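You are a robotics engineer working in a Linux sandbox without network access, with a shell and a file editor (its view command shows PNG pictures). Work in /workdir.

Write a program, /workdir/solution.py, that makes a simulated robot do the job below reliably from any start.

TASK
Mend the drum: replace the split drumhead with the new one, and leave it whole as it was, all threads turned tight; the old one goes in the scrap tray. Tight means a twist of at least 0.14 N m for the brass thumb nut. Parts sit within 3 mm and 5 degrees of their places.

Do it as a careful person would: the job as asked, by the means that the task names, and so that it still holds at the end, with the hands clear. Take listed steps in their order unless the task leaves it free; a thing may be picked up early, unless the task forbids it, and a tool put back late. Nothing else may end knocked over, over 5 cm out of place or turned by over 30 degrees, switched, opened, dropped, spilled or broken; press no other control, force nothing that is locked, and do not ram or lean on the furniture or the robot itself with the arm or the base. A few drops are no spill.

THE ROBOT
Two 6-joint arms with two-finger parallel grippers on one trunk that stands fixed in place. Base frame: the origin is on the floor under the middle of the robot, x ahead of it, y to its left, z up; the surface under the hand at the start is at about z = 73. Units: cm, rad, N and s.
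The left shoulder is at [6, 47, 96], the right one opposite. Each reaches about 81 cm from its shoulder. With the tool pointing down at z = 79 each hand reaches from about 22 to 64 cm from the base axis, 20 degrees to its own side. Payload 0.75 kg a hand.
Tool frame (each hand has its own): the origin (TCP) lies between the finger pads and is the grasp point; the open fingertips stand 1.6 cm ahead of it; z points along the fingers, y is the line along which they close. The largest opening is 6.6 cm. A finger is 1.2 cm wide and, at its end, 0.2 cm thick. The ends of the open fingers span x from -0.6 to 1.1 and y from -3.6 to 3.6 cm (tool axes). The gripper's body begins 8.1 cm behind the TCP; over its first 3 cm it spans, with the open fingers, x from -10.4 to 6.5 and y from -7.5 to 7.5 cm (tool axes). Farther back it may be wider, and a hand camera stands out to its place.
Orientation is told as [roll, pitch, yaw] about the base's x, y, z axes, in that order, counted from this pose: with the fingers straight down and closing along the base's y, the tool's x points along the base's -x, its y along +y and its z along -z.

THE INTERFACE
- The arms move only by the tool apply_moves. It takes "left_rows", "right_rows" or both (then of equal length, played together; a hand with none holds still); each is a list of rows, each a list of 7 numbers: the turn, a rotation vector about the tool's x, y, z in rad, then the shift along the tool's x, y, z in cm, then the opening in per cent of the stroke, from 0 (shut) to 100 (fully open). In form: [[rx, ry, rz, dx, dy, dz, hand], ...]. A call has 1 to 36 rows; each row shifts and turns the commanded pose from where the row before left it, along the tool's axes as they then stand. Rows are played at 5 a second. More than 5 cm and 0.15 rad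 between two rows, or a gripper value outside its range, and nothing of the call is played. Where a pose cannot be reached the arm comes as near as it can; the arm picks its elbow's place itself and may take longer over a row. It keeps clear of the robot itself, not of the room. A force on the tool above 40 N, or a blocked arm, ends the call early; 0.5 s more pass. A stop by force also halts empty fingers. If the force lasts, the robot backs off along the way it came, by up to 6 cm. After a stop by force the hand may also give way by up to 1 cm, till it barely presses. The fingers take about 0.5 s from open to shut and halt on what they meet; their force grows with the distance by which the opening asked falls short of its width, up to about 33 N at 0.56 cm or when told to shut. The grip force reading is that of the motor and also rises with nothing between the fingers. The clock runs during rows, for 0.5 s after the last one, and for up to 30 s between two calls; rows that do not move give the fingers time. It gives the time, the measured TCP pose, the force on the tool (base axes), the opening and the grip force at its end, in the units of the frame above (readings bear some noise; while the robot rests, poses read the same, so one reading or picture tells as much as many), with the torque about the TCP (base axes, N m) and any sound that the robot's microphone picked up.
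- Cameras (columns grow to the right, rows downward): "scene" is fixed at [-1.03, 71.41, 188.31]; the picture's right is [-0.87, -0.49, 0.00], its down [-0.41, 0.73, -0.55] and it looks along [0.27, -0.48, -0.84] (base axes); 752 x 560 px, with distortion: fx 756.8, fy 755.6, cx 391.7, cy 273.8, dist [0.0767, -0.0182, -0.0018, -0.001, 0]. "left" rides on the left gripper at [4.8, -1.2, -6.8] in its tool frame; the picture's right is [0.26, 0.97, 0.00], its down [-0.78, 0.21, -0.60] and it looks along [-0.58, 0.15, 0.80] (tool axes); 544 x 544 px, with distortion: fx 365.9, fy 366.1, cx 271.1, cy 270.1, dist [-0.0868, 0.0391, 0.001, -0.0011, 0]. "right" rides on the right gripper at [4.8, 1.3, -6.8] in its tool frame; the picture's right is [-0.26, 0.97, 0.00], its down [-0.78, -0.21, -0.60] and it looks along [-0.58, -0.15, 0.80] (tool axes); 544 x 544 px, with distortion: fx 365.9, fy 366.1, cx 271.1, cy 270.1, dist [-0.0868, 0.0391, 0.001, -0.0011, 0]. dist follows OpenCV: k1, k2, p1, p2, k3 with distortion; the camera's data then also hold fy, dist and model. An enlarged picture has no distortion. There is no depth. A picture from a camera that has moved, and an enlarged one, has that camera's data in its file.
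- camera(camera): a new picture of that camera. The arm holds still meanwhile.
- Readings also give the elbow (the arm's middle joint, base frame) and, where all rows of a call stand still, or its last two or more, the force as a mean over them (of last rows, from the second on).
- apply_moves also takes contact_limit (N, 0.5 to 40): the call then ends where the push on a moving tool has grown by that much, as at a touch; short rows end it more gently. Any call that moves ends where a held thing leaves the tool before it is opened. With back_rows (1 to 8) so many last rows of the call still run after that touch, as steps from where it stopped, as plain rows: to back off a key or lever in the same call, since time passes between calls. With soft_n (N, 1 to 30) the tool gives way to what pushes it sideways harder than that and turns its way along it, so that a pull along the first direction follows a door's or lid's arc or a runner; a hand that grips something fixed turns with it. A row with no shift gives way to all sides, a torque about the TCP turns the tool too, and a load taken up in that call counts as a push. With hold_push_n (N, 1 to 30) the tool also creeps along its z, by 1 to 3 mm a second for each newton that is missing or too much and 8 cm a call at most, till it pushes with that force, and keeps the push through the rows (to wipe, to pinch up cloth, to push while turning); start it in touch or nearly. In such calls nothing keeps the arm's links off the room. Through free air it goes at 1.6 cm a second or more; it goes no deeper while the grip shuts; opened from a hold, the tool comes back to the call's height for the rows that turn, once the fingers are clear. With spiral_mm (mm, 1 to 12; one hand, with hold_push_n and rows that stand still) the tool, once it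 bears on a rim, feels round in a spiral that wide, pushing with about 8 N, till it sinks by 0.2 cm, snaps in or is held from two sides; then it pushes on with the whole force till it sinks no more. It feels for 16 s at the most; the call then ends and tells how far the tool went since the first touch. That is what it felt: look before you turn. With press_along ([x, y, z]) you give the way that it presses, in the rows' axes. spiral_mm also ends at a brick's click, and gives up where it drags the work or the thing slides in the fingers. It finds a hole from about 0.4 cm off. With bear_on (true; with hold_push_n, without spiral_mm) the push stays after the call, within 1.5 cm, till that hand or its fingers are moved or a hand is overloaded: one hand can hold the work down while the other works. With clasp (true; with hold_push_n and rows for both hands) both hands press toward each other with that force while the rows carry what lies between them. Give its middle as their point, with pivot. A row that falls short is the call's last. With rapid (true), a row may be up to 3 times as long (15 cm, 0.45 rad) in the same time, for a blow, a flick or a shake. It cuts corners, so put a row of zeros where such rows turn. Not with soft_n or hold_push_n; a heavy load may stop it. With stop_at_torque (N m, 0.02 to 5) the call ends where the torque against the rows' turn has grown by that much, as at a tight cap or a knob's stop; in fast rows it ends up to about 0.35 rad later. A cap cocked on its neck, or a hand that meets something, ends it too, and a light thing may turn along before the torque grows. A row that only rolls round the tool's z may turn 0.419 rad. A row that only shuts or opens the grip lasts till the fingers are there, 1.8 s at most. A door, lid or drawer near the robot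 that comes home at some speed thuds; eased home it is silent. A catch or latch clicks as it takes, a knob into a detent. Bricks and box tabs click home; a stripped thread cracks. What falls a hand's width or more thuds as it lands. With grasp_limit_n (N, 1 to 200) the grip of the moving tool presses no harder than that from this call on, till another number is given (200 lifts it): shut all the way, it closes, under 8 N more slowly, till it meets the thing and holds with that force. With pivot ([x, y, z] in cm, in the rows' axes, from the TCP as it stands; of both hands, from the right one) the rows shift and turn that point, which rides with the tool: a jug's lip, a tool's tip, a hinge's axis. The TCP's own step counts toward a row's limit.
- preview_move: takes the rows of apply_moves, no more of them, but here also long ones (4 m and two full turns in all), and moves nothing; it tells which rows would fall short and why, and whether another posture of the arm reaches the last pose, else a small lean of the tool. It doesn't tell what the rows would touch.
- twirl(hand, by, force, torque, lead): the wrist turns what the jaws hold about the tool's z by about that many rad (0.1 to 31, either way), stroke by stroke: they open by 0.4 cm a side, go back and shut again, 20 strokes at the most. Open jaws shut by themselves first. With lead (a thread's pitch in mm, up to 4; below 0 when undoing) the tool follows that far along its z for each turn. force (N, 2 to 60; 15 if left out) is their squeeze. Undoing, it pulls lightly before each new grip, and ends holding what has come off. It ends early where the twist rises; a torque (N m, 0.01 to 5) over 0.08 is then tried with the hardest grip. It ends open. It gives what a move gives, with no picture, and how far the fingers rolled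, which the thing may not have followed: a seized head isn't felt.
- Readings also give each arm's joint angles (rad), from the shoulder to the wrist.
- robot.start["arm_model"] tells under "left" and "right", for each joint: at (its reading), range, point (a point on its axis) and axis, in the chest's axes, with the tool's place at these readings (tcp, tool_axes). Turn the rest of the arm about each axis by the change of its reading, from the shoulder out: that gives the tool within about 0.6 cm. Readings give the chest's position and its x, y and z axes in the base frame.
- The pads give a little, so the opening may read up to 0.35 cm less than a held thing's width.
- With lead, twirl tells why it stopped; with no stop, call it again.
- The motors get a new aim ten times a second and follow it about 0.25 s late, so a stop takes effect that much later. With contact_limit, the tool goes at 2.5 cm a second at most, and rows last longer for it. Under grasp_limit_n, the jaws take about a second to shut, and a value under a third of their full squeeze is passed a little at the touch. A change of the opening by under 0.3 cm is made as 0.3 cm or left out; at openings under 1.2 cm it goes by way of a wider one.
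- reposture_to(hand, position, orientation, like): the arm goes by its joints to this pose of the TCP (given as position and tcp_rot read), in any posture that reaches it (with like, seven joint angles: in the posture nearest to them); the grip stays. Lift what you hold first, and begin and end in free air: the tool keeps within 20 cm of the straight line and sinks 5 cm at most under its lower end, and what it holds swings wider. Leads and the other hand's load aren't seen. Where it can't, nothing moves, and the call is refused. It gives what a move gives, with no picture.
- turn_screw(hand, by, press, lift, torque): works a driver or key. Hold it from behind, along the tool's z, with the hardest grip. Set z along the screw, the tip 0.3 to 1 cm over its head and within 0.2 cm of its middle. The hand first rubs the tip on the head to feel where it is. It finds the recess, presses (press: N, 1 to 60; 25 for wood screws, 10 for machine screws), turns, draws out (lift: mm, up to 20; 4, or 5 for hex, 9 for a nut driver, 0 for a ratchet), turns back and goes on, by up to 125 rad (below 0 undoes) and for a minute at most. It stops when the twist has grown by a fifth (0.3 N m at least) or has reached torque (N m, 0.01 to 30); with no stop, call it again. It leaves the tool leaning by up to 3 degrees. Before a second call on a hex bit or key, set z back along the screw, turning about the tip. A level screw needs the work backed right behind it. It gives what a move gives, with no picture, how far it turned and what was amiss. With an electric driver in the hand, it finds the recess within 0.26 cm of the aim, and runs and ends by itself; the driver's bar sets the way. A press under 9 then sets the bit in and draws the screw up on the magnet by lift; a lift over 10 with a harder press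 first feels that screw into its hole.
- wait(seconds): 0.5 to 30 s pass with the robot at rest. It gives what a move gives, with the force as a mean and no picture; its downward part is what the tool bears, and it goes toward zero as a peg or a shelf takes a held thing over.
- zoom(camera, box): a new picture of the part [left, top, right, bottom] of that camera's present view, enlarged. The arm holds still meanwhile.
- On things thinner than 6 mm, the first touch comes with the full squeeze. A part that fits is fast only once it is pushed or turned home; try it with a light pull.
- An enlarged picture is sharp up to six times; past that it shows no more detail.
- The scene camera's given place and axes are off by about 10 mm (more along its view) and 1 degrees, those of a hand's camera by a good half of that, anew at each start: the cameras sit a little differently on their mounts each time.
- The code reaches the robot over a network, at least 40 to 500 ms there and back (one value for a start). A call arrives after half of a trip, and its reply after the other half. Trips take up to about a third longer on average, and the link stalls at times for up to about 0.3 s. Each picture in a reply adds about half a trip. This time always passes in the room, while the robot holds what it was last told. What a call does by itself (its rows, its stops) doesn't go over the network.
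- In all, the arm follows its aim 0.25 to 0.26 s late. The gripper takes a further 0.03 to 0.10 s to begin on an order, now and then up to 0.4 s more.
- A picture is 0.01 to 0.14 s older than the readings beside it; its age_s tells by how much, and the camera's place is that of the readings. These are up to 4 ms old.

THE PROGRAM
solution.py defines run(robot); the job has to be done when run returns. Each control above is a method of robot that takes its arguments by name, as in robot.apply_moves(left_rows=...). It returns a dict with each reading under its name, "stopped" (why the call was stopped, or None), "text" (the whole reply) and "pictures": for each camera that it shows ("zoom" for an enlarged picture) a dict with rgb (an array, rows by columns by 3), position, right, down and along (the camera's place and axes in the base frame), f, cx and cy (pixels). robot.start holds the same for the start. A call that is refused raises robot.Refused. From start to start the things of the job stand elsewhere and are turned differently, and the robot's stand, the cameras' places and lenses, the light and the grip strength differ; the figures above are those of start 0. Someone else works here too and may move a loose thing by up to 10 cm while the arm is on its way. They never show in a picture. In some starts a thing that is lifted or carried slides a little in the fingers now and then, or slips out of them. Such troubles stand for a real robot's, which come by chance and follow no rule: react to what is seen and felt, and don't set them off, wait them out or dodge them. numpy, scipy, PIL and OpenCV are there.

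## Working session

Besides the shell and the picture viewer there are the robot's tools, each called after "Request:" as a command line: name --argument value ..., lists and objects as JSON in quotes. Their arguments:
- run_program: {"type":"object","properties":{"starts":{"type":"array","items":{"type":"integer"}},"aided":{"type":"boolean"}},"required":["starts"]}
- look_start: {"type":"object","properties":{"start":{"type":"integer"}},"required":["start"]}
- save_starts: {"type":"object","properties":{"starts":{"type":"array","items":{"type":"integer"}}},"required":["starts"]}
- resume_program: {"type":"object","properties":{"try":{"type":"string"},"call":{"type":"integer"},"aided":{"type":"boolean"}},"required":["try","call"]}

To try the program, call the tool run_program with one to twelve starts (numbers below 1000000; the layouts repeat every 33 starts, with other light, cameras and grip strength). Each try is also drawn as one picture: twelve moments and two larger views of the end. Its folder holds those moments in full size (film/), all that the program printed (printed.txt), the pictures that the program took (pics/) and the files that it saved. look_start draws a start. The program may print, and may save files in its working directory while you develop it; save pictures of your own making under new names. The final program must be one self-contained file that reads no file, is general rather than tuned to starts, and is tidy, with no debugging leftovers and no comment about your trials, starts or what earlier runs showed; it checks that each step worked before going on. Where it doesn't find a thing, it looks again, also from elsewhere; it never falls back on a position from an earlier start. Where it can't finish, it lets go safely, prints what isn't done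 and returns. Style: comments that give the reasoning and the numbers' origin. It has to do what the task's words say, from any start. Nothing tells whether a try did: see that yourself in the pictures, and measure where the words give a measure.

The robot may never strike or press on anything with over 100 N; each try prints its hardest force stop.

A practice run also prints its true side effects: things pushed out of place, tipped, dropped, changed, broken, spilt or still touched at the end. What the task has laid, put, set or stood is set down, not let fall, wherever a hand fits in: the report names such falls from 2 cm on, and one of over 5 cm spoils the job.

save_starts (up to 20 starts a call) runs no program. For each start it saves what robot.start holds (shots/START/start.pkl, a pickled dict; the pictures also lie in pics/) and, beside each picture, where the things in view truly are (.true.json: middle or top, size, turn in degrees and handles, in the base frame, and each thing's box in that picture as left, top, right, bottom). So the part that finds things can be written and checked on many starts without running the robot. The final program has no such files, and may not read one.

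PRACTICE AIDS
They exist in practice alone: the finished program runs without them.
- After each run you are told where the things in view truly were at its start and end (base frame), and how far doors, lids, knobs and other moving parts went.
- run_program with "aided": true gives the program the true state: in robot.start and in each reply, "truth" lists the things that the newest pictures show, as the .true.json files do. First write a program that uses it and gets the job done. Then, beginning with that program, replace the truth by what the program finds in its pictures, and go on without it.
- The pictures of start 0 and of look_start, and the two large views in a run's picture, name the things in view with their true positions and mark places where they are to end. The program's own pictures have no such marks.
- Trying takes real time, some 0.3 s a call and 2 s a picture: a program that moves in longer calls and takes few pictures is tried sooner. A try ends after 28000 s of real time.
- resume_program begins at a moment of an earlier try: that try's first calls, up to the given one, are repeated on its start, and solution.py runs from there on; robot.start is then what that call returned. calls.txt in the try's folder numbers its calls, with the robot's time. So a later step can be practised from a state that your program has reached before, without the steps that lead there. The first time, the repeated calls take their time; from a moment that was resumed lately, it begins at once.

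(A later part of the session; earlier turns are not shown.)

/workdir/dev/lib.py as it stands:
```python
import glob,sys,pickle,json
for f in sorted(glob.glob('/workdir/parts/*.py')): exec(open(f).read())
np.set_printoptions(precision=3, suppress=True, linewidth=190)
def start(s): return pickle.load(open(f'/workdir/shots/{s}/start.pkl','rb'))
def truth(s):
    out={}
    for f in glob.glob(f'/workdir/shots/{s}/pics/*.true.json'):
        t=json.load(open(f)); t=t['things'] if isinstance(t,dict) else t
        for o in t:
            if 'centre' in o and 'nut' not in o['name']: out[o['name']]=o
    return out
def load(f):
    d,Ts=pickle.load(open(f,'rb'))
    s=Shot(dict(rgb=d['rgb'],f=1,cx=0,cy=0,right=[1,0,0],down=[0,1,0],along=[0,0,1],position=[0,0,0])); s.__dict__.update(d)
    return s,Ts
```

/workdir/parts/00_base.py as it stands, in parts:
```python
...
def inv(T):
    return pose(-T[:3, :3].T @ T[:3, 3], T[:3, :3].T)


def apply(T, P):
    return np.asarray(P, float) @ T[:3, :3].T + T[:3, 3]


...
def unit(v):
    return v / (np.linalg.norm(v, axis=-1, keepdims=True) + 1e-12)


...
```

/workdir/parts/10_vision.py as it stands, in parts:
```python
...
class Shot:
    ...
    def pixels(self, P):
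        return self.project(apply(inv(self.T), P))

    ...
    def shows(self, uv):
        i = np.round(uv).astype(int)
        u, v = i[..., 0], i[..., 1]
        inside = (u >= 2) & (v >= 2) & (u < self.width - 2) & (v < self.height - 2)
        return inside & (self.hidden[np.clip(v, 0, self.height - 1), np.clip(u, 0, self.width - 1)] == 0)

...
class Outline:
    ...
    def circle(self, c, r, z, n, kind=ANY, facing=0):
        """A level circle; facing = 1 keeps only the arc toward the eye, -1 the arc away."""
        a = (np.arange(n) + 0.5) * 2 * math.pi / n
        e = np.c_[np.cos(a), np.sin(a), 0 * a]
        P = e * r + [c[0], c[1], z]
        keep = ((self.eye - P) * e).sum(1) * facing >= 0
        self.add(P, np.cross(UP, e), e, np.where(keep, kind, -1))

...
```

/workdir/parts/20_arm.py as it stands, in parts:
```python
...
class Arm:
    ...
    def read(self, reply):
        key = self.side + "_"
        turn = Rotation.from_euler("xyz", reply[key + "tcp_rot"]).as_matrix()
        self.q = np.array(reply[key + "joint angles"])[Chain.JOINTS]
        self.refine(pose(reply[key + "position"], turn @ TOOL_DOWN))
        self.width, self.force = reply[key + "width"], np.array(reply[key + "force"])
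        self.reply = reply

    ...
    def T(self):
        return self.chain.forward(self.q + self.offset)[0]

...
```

```bash
cd /workdir; for s in 0 2 4 11 13 16 18 22 23 24 29 31; do echo "== $s"; grep -v "^   call" runs/018_start$s/log.txt | awk '{print $1,$2,$3,$4,$5}' | head -12 | tr '\n' ';'; echo; tail -n 5 runs/018_start$s/log.txt | cut -c1-330; done | head -120; ls runs/018_start0 runs/018_start0/pics | head -80
```

```text
== 0
left 0 True 0.96 492;left 1 True 0.94 436;left 2 True 0.93 506;left 3 True 0.93 427;left 4 True 0.94 494;left 5 True 0.93 430;right 0 True 0.97 521;right 1 True 0.92 484;right 2 True 0.92 454;right 3 True 0.91 501;right 4 True 0.93 512;right 5 True 0.94 530;
right 4 True 0.93 512 [-0.022  0.013 -0.021 -0.    -0.    -0.001]
right 5 True 0.94 530 [ 0.036  0.     0.012 -0.001 -0.002  0.001]
[ -0.007  -0.002  -0.002   0.038  -0.006   0.019   0.007  -0.377   0.884  -0.011   0.001  -0.007  -0.015  -0.005   0.005   0.008   0.025  -0.041  -0.028  -0.179   0.091  -0.002  -0.005
  -0.006  44.067  -3.547 -56.71 ] 30.288830489464587 rum shell [44.0, -3.1, 76.2] y-99.0 t0
== checkpoint 44 t 69.6 
== 2
left 0 True 0.94 485;left 1 True 0.94 471;left 2 True 0.94 462;left 3 True 0.95 416;left 4 True 0.94 501;left 5 True 0.93 419;right 0 True 0.94 512;right 1 True 0.92 441;right 2 True 0.94 444;right 3 True 0.89 467;right 4 True 0.92 487;right 5 True 0.92 523;
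right 4 True 0.92 487 [ 0.037 -0.025 -0.02  -0.     0.001  0.001]
right 5 True 0.92 523 [-0.035  0.046  0.022  0.004  0.002  0.001]
[  0.021   0.009  -0.011  -0.042  -0.012  -0.034   0.122   0.193   0.188   0.006   0.003  -0.006  -0.007  -0.001   0.004   0.001   0.005  -0.071  -0.025   0.005   0.347   0.003   0.002
   0.002  46.191 -15.221 -50.726] 41.78876186904219 rum shell [46.2, -15.1, 76.2] y-116.0 t0
== checkpoint 44 t 71.7 
== 4
left 0 True 0.96 449;left 1 True 0.92 488;left 2 True 0.91 420;left 3 True 0.91 400;left 4 True 0.93 452;left 5 True 0.94 461;right 0 True 0.94 467;right 1 True 0.93 465;right 2 True 0.9 442;right 3 True 0.89 416;right 4 True 0.92 423;right 5 True 0.9 449;
right 3 True 0.89 416 [ 0.043 -0.069  0.052 -0.002 -0.004 -0.003]
right 4 True 0.92 423 [-0.122 -0.029 -0.013 -0.004  0.002 -0.001]
right 5 True 0.9 449 [ 0.023  0.047 -0.008  0.001 -0.001  0.001]
[-0.003 -0.003 -0.     0.044 -0.003 -0.05   0.221 -0.152 -0.976  0.004  0.005  0.004 -0.004 -0.007  0.01  -0.022  0.041 -0.002  0.577  0.15   0.361  0.005 -0.004 -0.007 36.009 -9.954 38.016] 45.5075271631554 rum shell [36.6, -9.4, 76.2] y-71.0 t0
== checkpoint 44 t 72.1 
== 11
left 0 True 0.93 503;left 1 True 0.9 512;left 2 True 0.92 462;left 3 True 0.93 486;left 4 True 0.93 513;left 5 True 0.92 483;right 0 True 0.95 504;right 1 True 0.94 473;right 2 True 0.93 465;right 3 True 0.92 408;right 4 True 0.92 413;right 5 True 0.93 458;
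right 4 True 0.92 413 [-0.032  0.039 -0.001  0.003  0.003  0.002]
right 5 True 0.93 458 [ 0.023 -0.057  0.025 -0.001 -0.004  0.001]
[   0.008    0.003    0.001   -0.039   -0.01     0.029   -1.479   -0.059    0.68     0.002   -0.01    -0.007    0.01     0.004   -0.008   -0.02    -0.013    0.035   -1.242   -0.257    1.054
   -0.004   -0.002    0.001   47.848   -3.773 1074.744] 64.11514440797993 rum shell [47.5, -3.8, 76.2] y-132.0 t0
== checkpoint 44 t 80.1 
== 13
left 0 True 0.93 506;left 1 True 0.93 499;left 2 True 0.94 511;left 3 True 0.95 473;left 4 True 0.92 487;left 5 True 0.93 502;right 0 True 0.96 494;right 1 True 0.94 498;right 2 True 0.92 449;right 3 True 0.93 459;right 4 True 0.93 480;right 5 True 0.92 526;
right 4 True 0.93 480 [-0.065 -0.004 -0.028 -0.004  0.    -0.   ]
right 5 True 0.92 526 [0.035 0.025 0.037 0.    0.002 0.   ]
[ -0.043  -0.003  -0.      0.049   0.044   0.006  -0.8     0.371   0.91   -0.001  -0.006  -0.006  -0.004  -0.004   0.005   0.049  -0.064   0.019  -0.838   0.132   1.084  -0.004  -0.003
  -0.009  47.298 -11.656  88.043] 73.85013072732379 rum shell [46.5, -12.4, 76.2] y-87.0 t0
== checkpoint 44 t 77.0 
== 16
left 0 True 0.95 474;left 1 True 0.96 462;left 2 True 0.9 421;left 3 True 0.9 457;left 4 True 0.91 489;left 5 True 0.91 465;right 0 True 0.89 490;right 1 True 0.9 448;right 2 True 0.88 438;right 3 True 0.89 408;right 4 True 0.89 426;right 5 True 0.91 457;
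right 4 True 0.89 426 [-0.057  0.01   0.023 -0.003  0.005 -0.   ]
right 5 True 0.91 457 [ 0.027 -0.022 -0.012 -0.    -0.003  0.001]
[ -0.011   0.001   0.003  -0.024   0.053  -0.004  -0.134  -0.32   -0.169  -0.014  -0.009  -0.012   0.03   -0.004   0.004  -0.031  -0.043  -0.01   -0.305  -0.545   0.153   0.004  -0.005
   0.006  43.302   3.892 -12.172] 70.24652437725516 rum shell [43.6, 3.1, 76.2] y-68.0 t0
== checkpoint 44 t 70.0 
== 18
left 0 True 0.92 508;left 1 True 0.91 420;left 2 True 0.93 481;left 3 True 0.9 401;left 4 True 0.93 483;left 5 True 0.92 398;right 0 True 0.97 508;right 1 True 0.92 419;right 2 True 0.94 476;right 3 True 0.94 474;right 4 True 0.96 497;right 5 True 0.95 511;
right 3 True 0.94 474 [-0.108  0.035 -0.005  0.001 -0.002  0.   ]
right 4 True 0.96 497 [-0.066 -0.016 -0.002 -0.     0.001  0.   ]
right 5 True 0.95 511 [0.044 0.068 0.059 0.001 0.    0.002]
[ 0.004 -0.002  0.004  0.014 -0.066 -0.021  0.371  0.249 -0.715 -0.008  0.     0.    -0.026 -0.003  0.005  0.019 -0.002 -0.057  0.415 -0.404  0.165  0.009 -0.004  0.003 39.09  -9.605 -0.346] 72.23949714208226 rum shell [38.5, -9.0, 76.2] y-109.0 t0
== checkpoint 44 t 69.2 
== 22
left 0 True 0.94 525;left 1 True 0.94 481;left 2 True 0.92 432;left 3 True 0.93 483;left 4 True 0.92 515;left 5 True 0.93 508;right 0 True 0.93 496;right 1 True 0.91 486;right 2 True 0.91 412;right 3 True 0.9 421;right 4 True 0.89 419;right 5 True 0.92 477;
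right 4 True 0.89 419 [-0.041 -0.057 -0.027 -0.001  0.003  0.   ]
right 5 True 0.92 477 [ 0.032  0.034  0.017  0.    -0.     0.001]
[  0.006   0.     -0.004   0.019  -0.03    0.004  -0.156  -0.161  -0.335   0.006  -0.004  -0.     -0.016  -0.001   0.002  -0.01    0.033  -0.029  -0.947  -0.092   0.443  -0.014  -0.012
   0.     42.678  -2.893 -50.035] 41.22656716243907 rum shell [42.5, -2.3, 76.2] y-76.0 t0
== checkpoint 44 t 88.2 
== 23
left 0 True 0.95 477;left 1 True 0.93 497;left 2 True 0.92 412;left 3 True 0.91 409;left 4 True 0.93 445;left 5 True 0.94 468;right 0 True 0.94 471;right 1 True 0.93 407;right 2 True 0.94 438;right 3 True 0.93 397;right 4 True 0.93 411;right 5 True 0.94 430;
right 4 True 0.93 411 [-0.087  0.047  0.058  0.007  0.004  0.002]
right 5 True 0.94 430 [ 0.143 -0.136  0.07  -0.004 -0.002  0.   ]
[ -0.017  -0.002  -0.002   0.048  -0.017   0.034   0.194  -0.374  -0.512   0.001  -0.003   0.005   0.011   0.015  -0.017  -0.057   0.004   0.006  -0.501   0.215  -0.533   0.006  -0.004
  -0.005  40.02   -1.569 144.986] 87.9800320589564 rum shell [39.5, -1.3, 76.2] y-123.0 t0
== checkpoint 44 t 66.8 
== 24
left 0 True 0.95 523;left 1 True 0.92 407;left 2 True 0.93 466;left 3 True 0.89 421;left 4 True 0.93 491;left 5 True 0.93 424;right 0 True 0.94 467;right 1 True 0.94 501;right 2 True 0.92 428;right 3 True 0.92 417;right 4 True 0.93 432;right 5 True 0.94 486;
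right 3 True 0.92 417 [ 0.007 -0.155 -0.005 -0.002 -0.002 -0.002]
right 4 True 0.93 432 [-0.035  0.013  0.027 -0.001  0.002 -0.001]
right 5 True 0.94 486 [ 0.012  0.008 -0.066 -0.002  0.     0.001]
[ 0.001  0.003 -0.009  0.024 -0.041  0.015  0.784 -0.313 -0.685  0.006  0.002  0.008 -0.018 -0.    -0.005  0.01   0.01  -0.039  0.514  0.193 -0.152 -0.004  0.015  0.001 50.24   7.601 88.105] 44.53223515307167 rum shell [49.4, 8.2, 76.2] y-81.0 t0
== checkpoint 44 t 86.0 
== 29
left 0 True 0.96 529;left 1 True 0.93 462;left 2 True 0.94 505;left 3 True 0.94 492;left 4 True 0.95 528;left 5 True 0.92 497;right 0 True 0.93 487;right 1 True 0.91 490;right 2 True 0.95 412;right 3 True 0.89 438;right 4 True 0.92 450;right 5 True 0.92 490;
right 3 True 0.89 438 [ 0.016  0.02   0.029 -0.002 -0.002 -0.002]
right 4 True 0.92 450 [-0.01  -0.032  0.025 -0.005  0.    -0.002]
right 5 True 0.92 490 [ 0.035  0.005 -0.047 -0.001  0.    -0.001]
[ 0.001  0.    -0.006  0.028 -0.043 -0.002  0.08  -0.322  0.044  0.    -0.013  0.006 -0.019 -0.005  0.006  0.011 -0.007 -0.013  0.035  0.333 -0.254 -0.004 -0.002  0.002 40.657 -5.976 25.143] 36.82952937960354 rum shell [40.1, -5.5, 76.2] y-89.0 t0
== checkpoint 44 t 70.2 
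== 31
left 0 True 0.94 477;left 1 True 0.95 466;left 2 True 0.95 406;left 3 True 0.93 418;left 4 True 0.95 444;left 5 True 0.93 424;right 0 True 0.93 474;right 1 True 0.92 407;right 2 True 0.92 471;right 3 True 0.89 449;right 4 True 0.93 449;right 5 True 0.93 447;
right 3 True 0.89 449 [-0.039 -0.029  0.048  0.    -0.002 -0.002]
right 4 True 0.93 449 [-0.011 -0.038  0.018 -0.002 -0.002 -0.001]
right 5 True 0.93 447 [ 0.016 -0.     0.005 -0.001  0.001  0.   ]
[ 0.009 -0.     0.003 -0.012 -0.044  0.012  0.192 -0.294  0.081 -0.006  0.002 -0.015 -0.028 -0.002 -0.     0.053  0.004 -0.017  0.416 -0.055 -0.314  0.003 -0.006  0.003 43.484 -3.916 -0.534] 47.729485973451844 rum shell [43.1, -3.7, 76.2] y-60.0 t0
== checkpoint 44 t 82.7 
runs/018_start0:
calls.txt
ck0044.pkl
film
film.png
k001_cal.pkl
k001_cal.png
k002_cal.pkl
k002_cal.png
k003_cal.pkl
k003_cal.png
k004_cal.pkl
k004_cal.png
k005_cal.pkl
k005_cal.png
k006_cal.pkl
k006_cal.png
k007_cal.pkl
k007_cal.png
k008_cal.pkl
k008_cal.png
k009_cal.pkl
k009_cal.png
k010_cal.pkl
k010_cal.png
k011_cal.pkl
k011_cal.png
k012_cal.pkl
k012_cal.png
k013_sur.pkl
k013_sur.png
k014_sur.pkl
k014_sur.png
k015_sur.pkl
k015_sur.png
k016_sur.pkl
k016_sur.png
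k017_sur.pkl
k017_sur.png
k018_sur.pkl
k018_sur.png
k019_sur.pkl
k019_sur.png
k020_sur.pkl
k020_sur.png
log.txt
pics
printed.txt
solution.py

runs/018_start0/pics:
000_left.json
000_left.png
000_right.json
000_right.png
000_scene.json
000_scene.png
005_left.json
005_left.png
008_left.json
008_left.png
010_left.json
010_left.png
012_left.json
012_left.png
015_right.json
015_right.png
017_right.json
017_right.png
019_right.json
019_right.png
022_right.json
022_right.png
024_left.json
024_left.png
027_left.json
027_left.png
029_left.json
029_left.png
032_left.json
```

```bash
cd /workdir; cat dev/mont.py dev/top.py; python3 dev/mont.py dev/m0.png 4 450 runs/018_start0/k0*_sur.png; ls shots
```

```text
import sys
from PIL import Image, ImageDraw
# usage: mont.py out cols size files...
out,cols,size=sys.argv[1],int(sys.argv[2]),int(sys.argv[3]); fs=sys.argv[4:]
rows=(len(fs)+cols-1)//cols
W=Image.new('RGB',(cols*size,rows*size))
for i,f in enumerate(fs):
    im=Image.open(f).convert('RGB'); k=size/max(im.size); im=im.resize((int(im.size[0]*k),int(im.size[1]*k)),Image.LANCZOS)
    ImageDraw.Draw(im).text((3,3),f.split('/')[-1],fill=(255,0,0))
    W.paste(im,((i%cols)*size,(i//cols)*size))
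W.save(out)
import glob,sys
for f in sorted(glob.glob('parts/[01]*.py')): exec(open(f).read())
import pickle,json
tiles=[];k=2.4
xs=np.arange(90,12,-1/k); ys=np.arange(75,-85,-1/k)
P=np.stack([*np.meshgrid(xs,ys,indexing='ij'),np.full((len(xs),len(ys)),73.)],-1)
for s in range(32):
    d=pickle.load(open(f'shots/{s}/start.pkl','rb')); sh=Shot(d['pictures']['scene'])
    uv=sh.pixels(P).astype(np.float32); im=cv2.remap(sh.rgb[:,:,::-1],uv,None,cv2.INTER_LINEAR)
    px=lambda x,y:(int((75-y)*k),int((90-x)*k))
    for y in(47,-47): cv2.circle(im,px(6,y),int(58*k),(0,0,255),1)
    cv2.line(im,px(30,75),px(30,-90),(255,0,0),1)
    for f in glob.glob(f'shots/{s}/pics/*scene.true.json'):
        t=json.load(open(f)); t=t['things'] if isinstance(t,dict) else t
        for o in t:
            if 'centre' not in o: continue
            c=o['centre']
            if 'shell' in o['name']: cv2.circle(im,px(*c[:2]),int(11.5*k),(0,255,0),1)
            if 'new' in o['name']: cv2.circle(im,px(*c[:2]),int(8.4*k),(255,255,0),1)
            if 'tray' in o['name']: cv2.polylines(im,[np.array([px(*(np.array(c)+15.5*heading(math.radians(o['yaw']+45+90*i)))[:2]) for i in range(4)])],True,(255,0,255),1)
    cv2.putText(im,str(s),(3,14),0,.5,(0,255,255),1); tiles.append(im)
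cv2.imwrite('dev/v.png',np.vstack([np.hstack(tiles[i:i+4]) for i in range(0,32,4)]))
0
1
10
11
12
13
14
15
16
17
18
19
2
20
21
22
23
24
25
26
27
28
29
3
30
31
32
4
5
6
7
8
9
```

View /workdir/dev/m0.png

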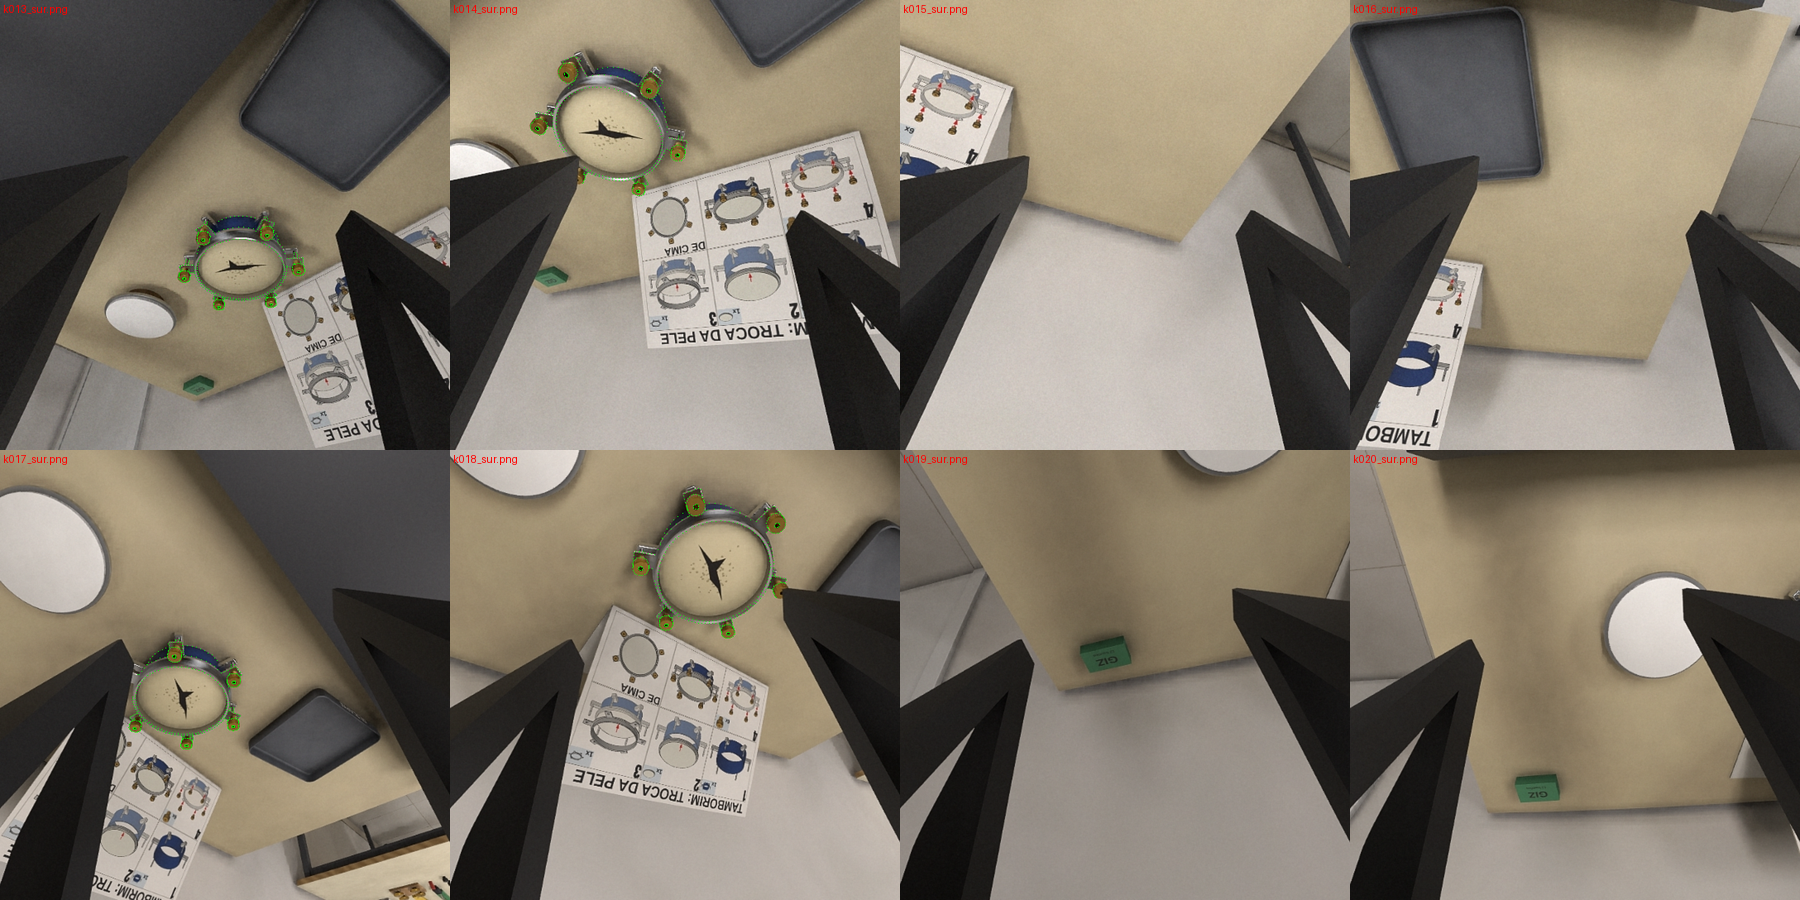

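View /workdir/runs/018_start0/pics/000_scene.png

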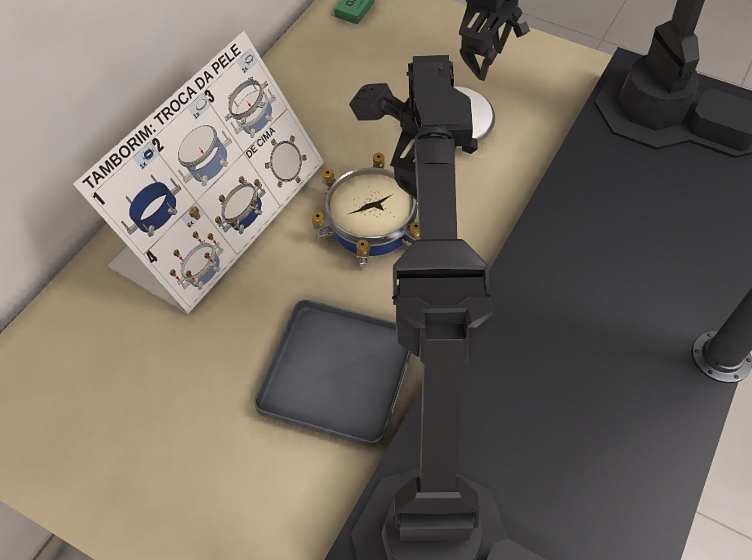

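```bash
cd /workdir; cat > dev/t4.py <<'E'
exec(open('/workdir/dev/lib.py').read())
S=[0,2,4,11,13,16,18,22,23,24,29,31]
k=2.6
xs=np.arange(90,12,-1/k); ys=np.arange(80,-85,-1/k)
P=np.stack([*np.meshgrid(xs,ys,indexing='ij'),np.full((len(xs),len(ys)),73.)],-1)
tiles=[]
for s in S:
    best=np.full(P.shape[:2],-9.); out=np.zeros(P.shape,np.uint8)
    for f in sorted(glob.glob(f'runs/018_start{s}/k*_sur.pkl')):
        sh,Ts=load(f); uv=sh.pixels(P).astype(np.float32)
        ok=sh.shows(uv)&(apply(inv(sh.T),P)[...,2]>5)
        im=cv2.remap(sh.rgb[:,:,::-1],uv,None,cv2.INTER_LINEAR)
        steep=np.where(ok,-unit(P-sh.T[:3,3])[...,2],-10)
        m=steep>best; out[m]=im[m]; best[m]=steep[m]
    px=lambda x,y:(int((80-y)*k),int((90-x)*k))
    for y in(47,-47): cv2.circle(out,px(6,y),int(56*k),(0,0,255),1)
    cv2.putText(out,str(s),(3,14),0,.5,(0,255,255),1); tiles.append(out)
cv2.imwrite('dev/v.png',np.vstack([np.hstack(tiles[i:i+3]) for i in range(0,12,3)]))
E
python3 dev/t4.py
```

```text
(no output)
```

View /workdir/dev/v.png

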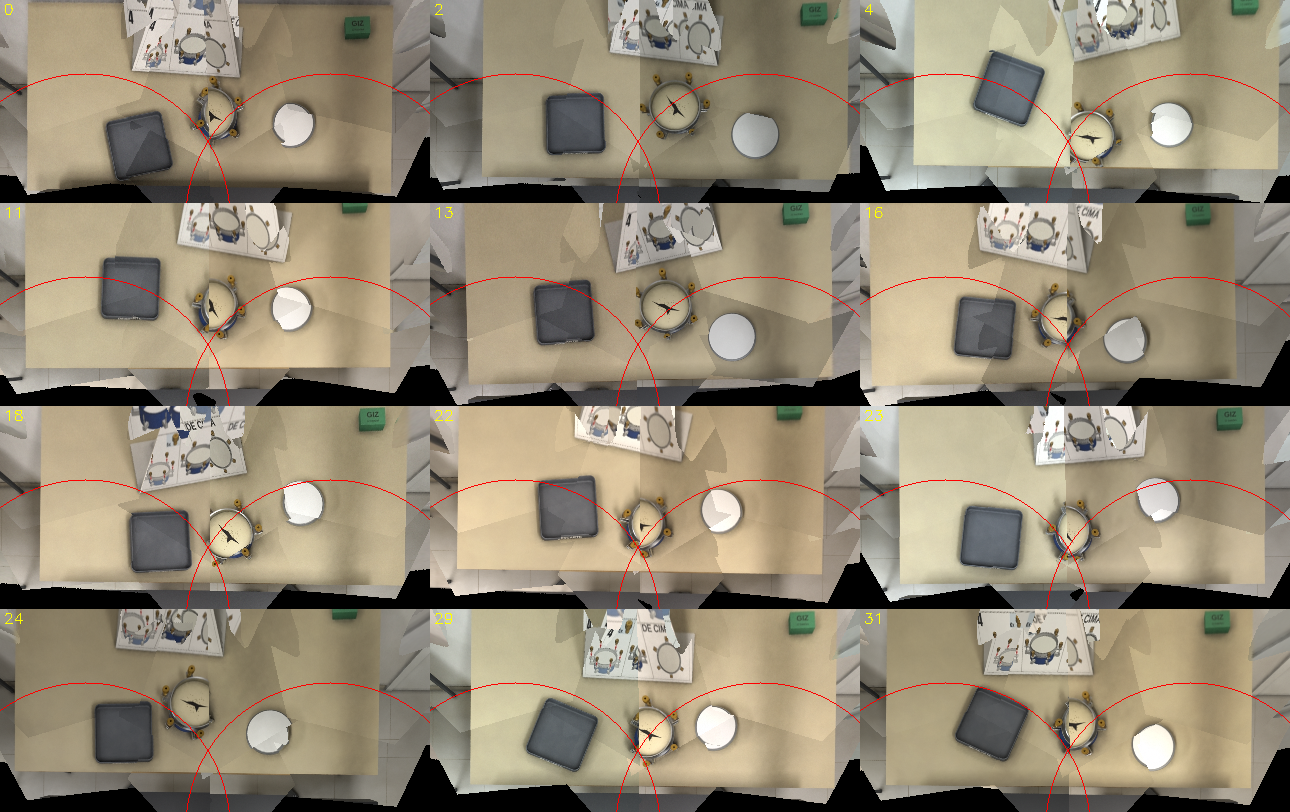

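```bash
cd /workdir; cat > dev/t5.py <<'E'
exec(open('/workdir/dev/lib.py').read())
tiles=[]
for s,i,name,z in[(0,17,'new drumhead',78),(2,17,'new drumhead',78),(13,20,'new drumhead',78),(0,16,'scrap tray',75),(2,13,'scrap tray',75),(24,13,'scrap tray',75)]:
    sh,Ts=load(glob.glob(f'runs/018_start{s}/k{i:03d}_sur.pkl')[0]); c=truth(s)[name]['centre']
    u=sh.pixels(np.array([c[0],c[1],z])); h=100 if 'new' in name else 150
    im=cv2.getRectSubPix(sh.rgb[:,:,::-1].copy(),(2*h,2*h),tuple(map(float,u)))
    tiles.append(cv2.resize(im,(600,600),interpolation=cv2.INTER_CUBIC))
cv2.imwrite('dev/v.png',np.vstack([np.hstack(tiles[:3]),np.hstack(tiles[3:])]))
print(truth(0)['scrap tray'],truth(0)['new drumhead'],truth(0)['round wooden rest'])
E
python3 dev/t5.py
```

```text
Traceback (most recent call last):
  File "/workdir/dev/t5.py", line 9, in <module>
    print(truth(0)['scrap tray'],truth(0)['new drumhead'],truth(0)['round wooden rest'])
                                                          ~~~~~~~~^^^^^^^^^^^^^^^^^^^^^
KeyError: 'round wooden rest'
```

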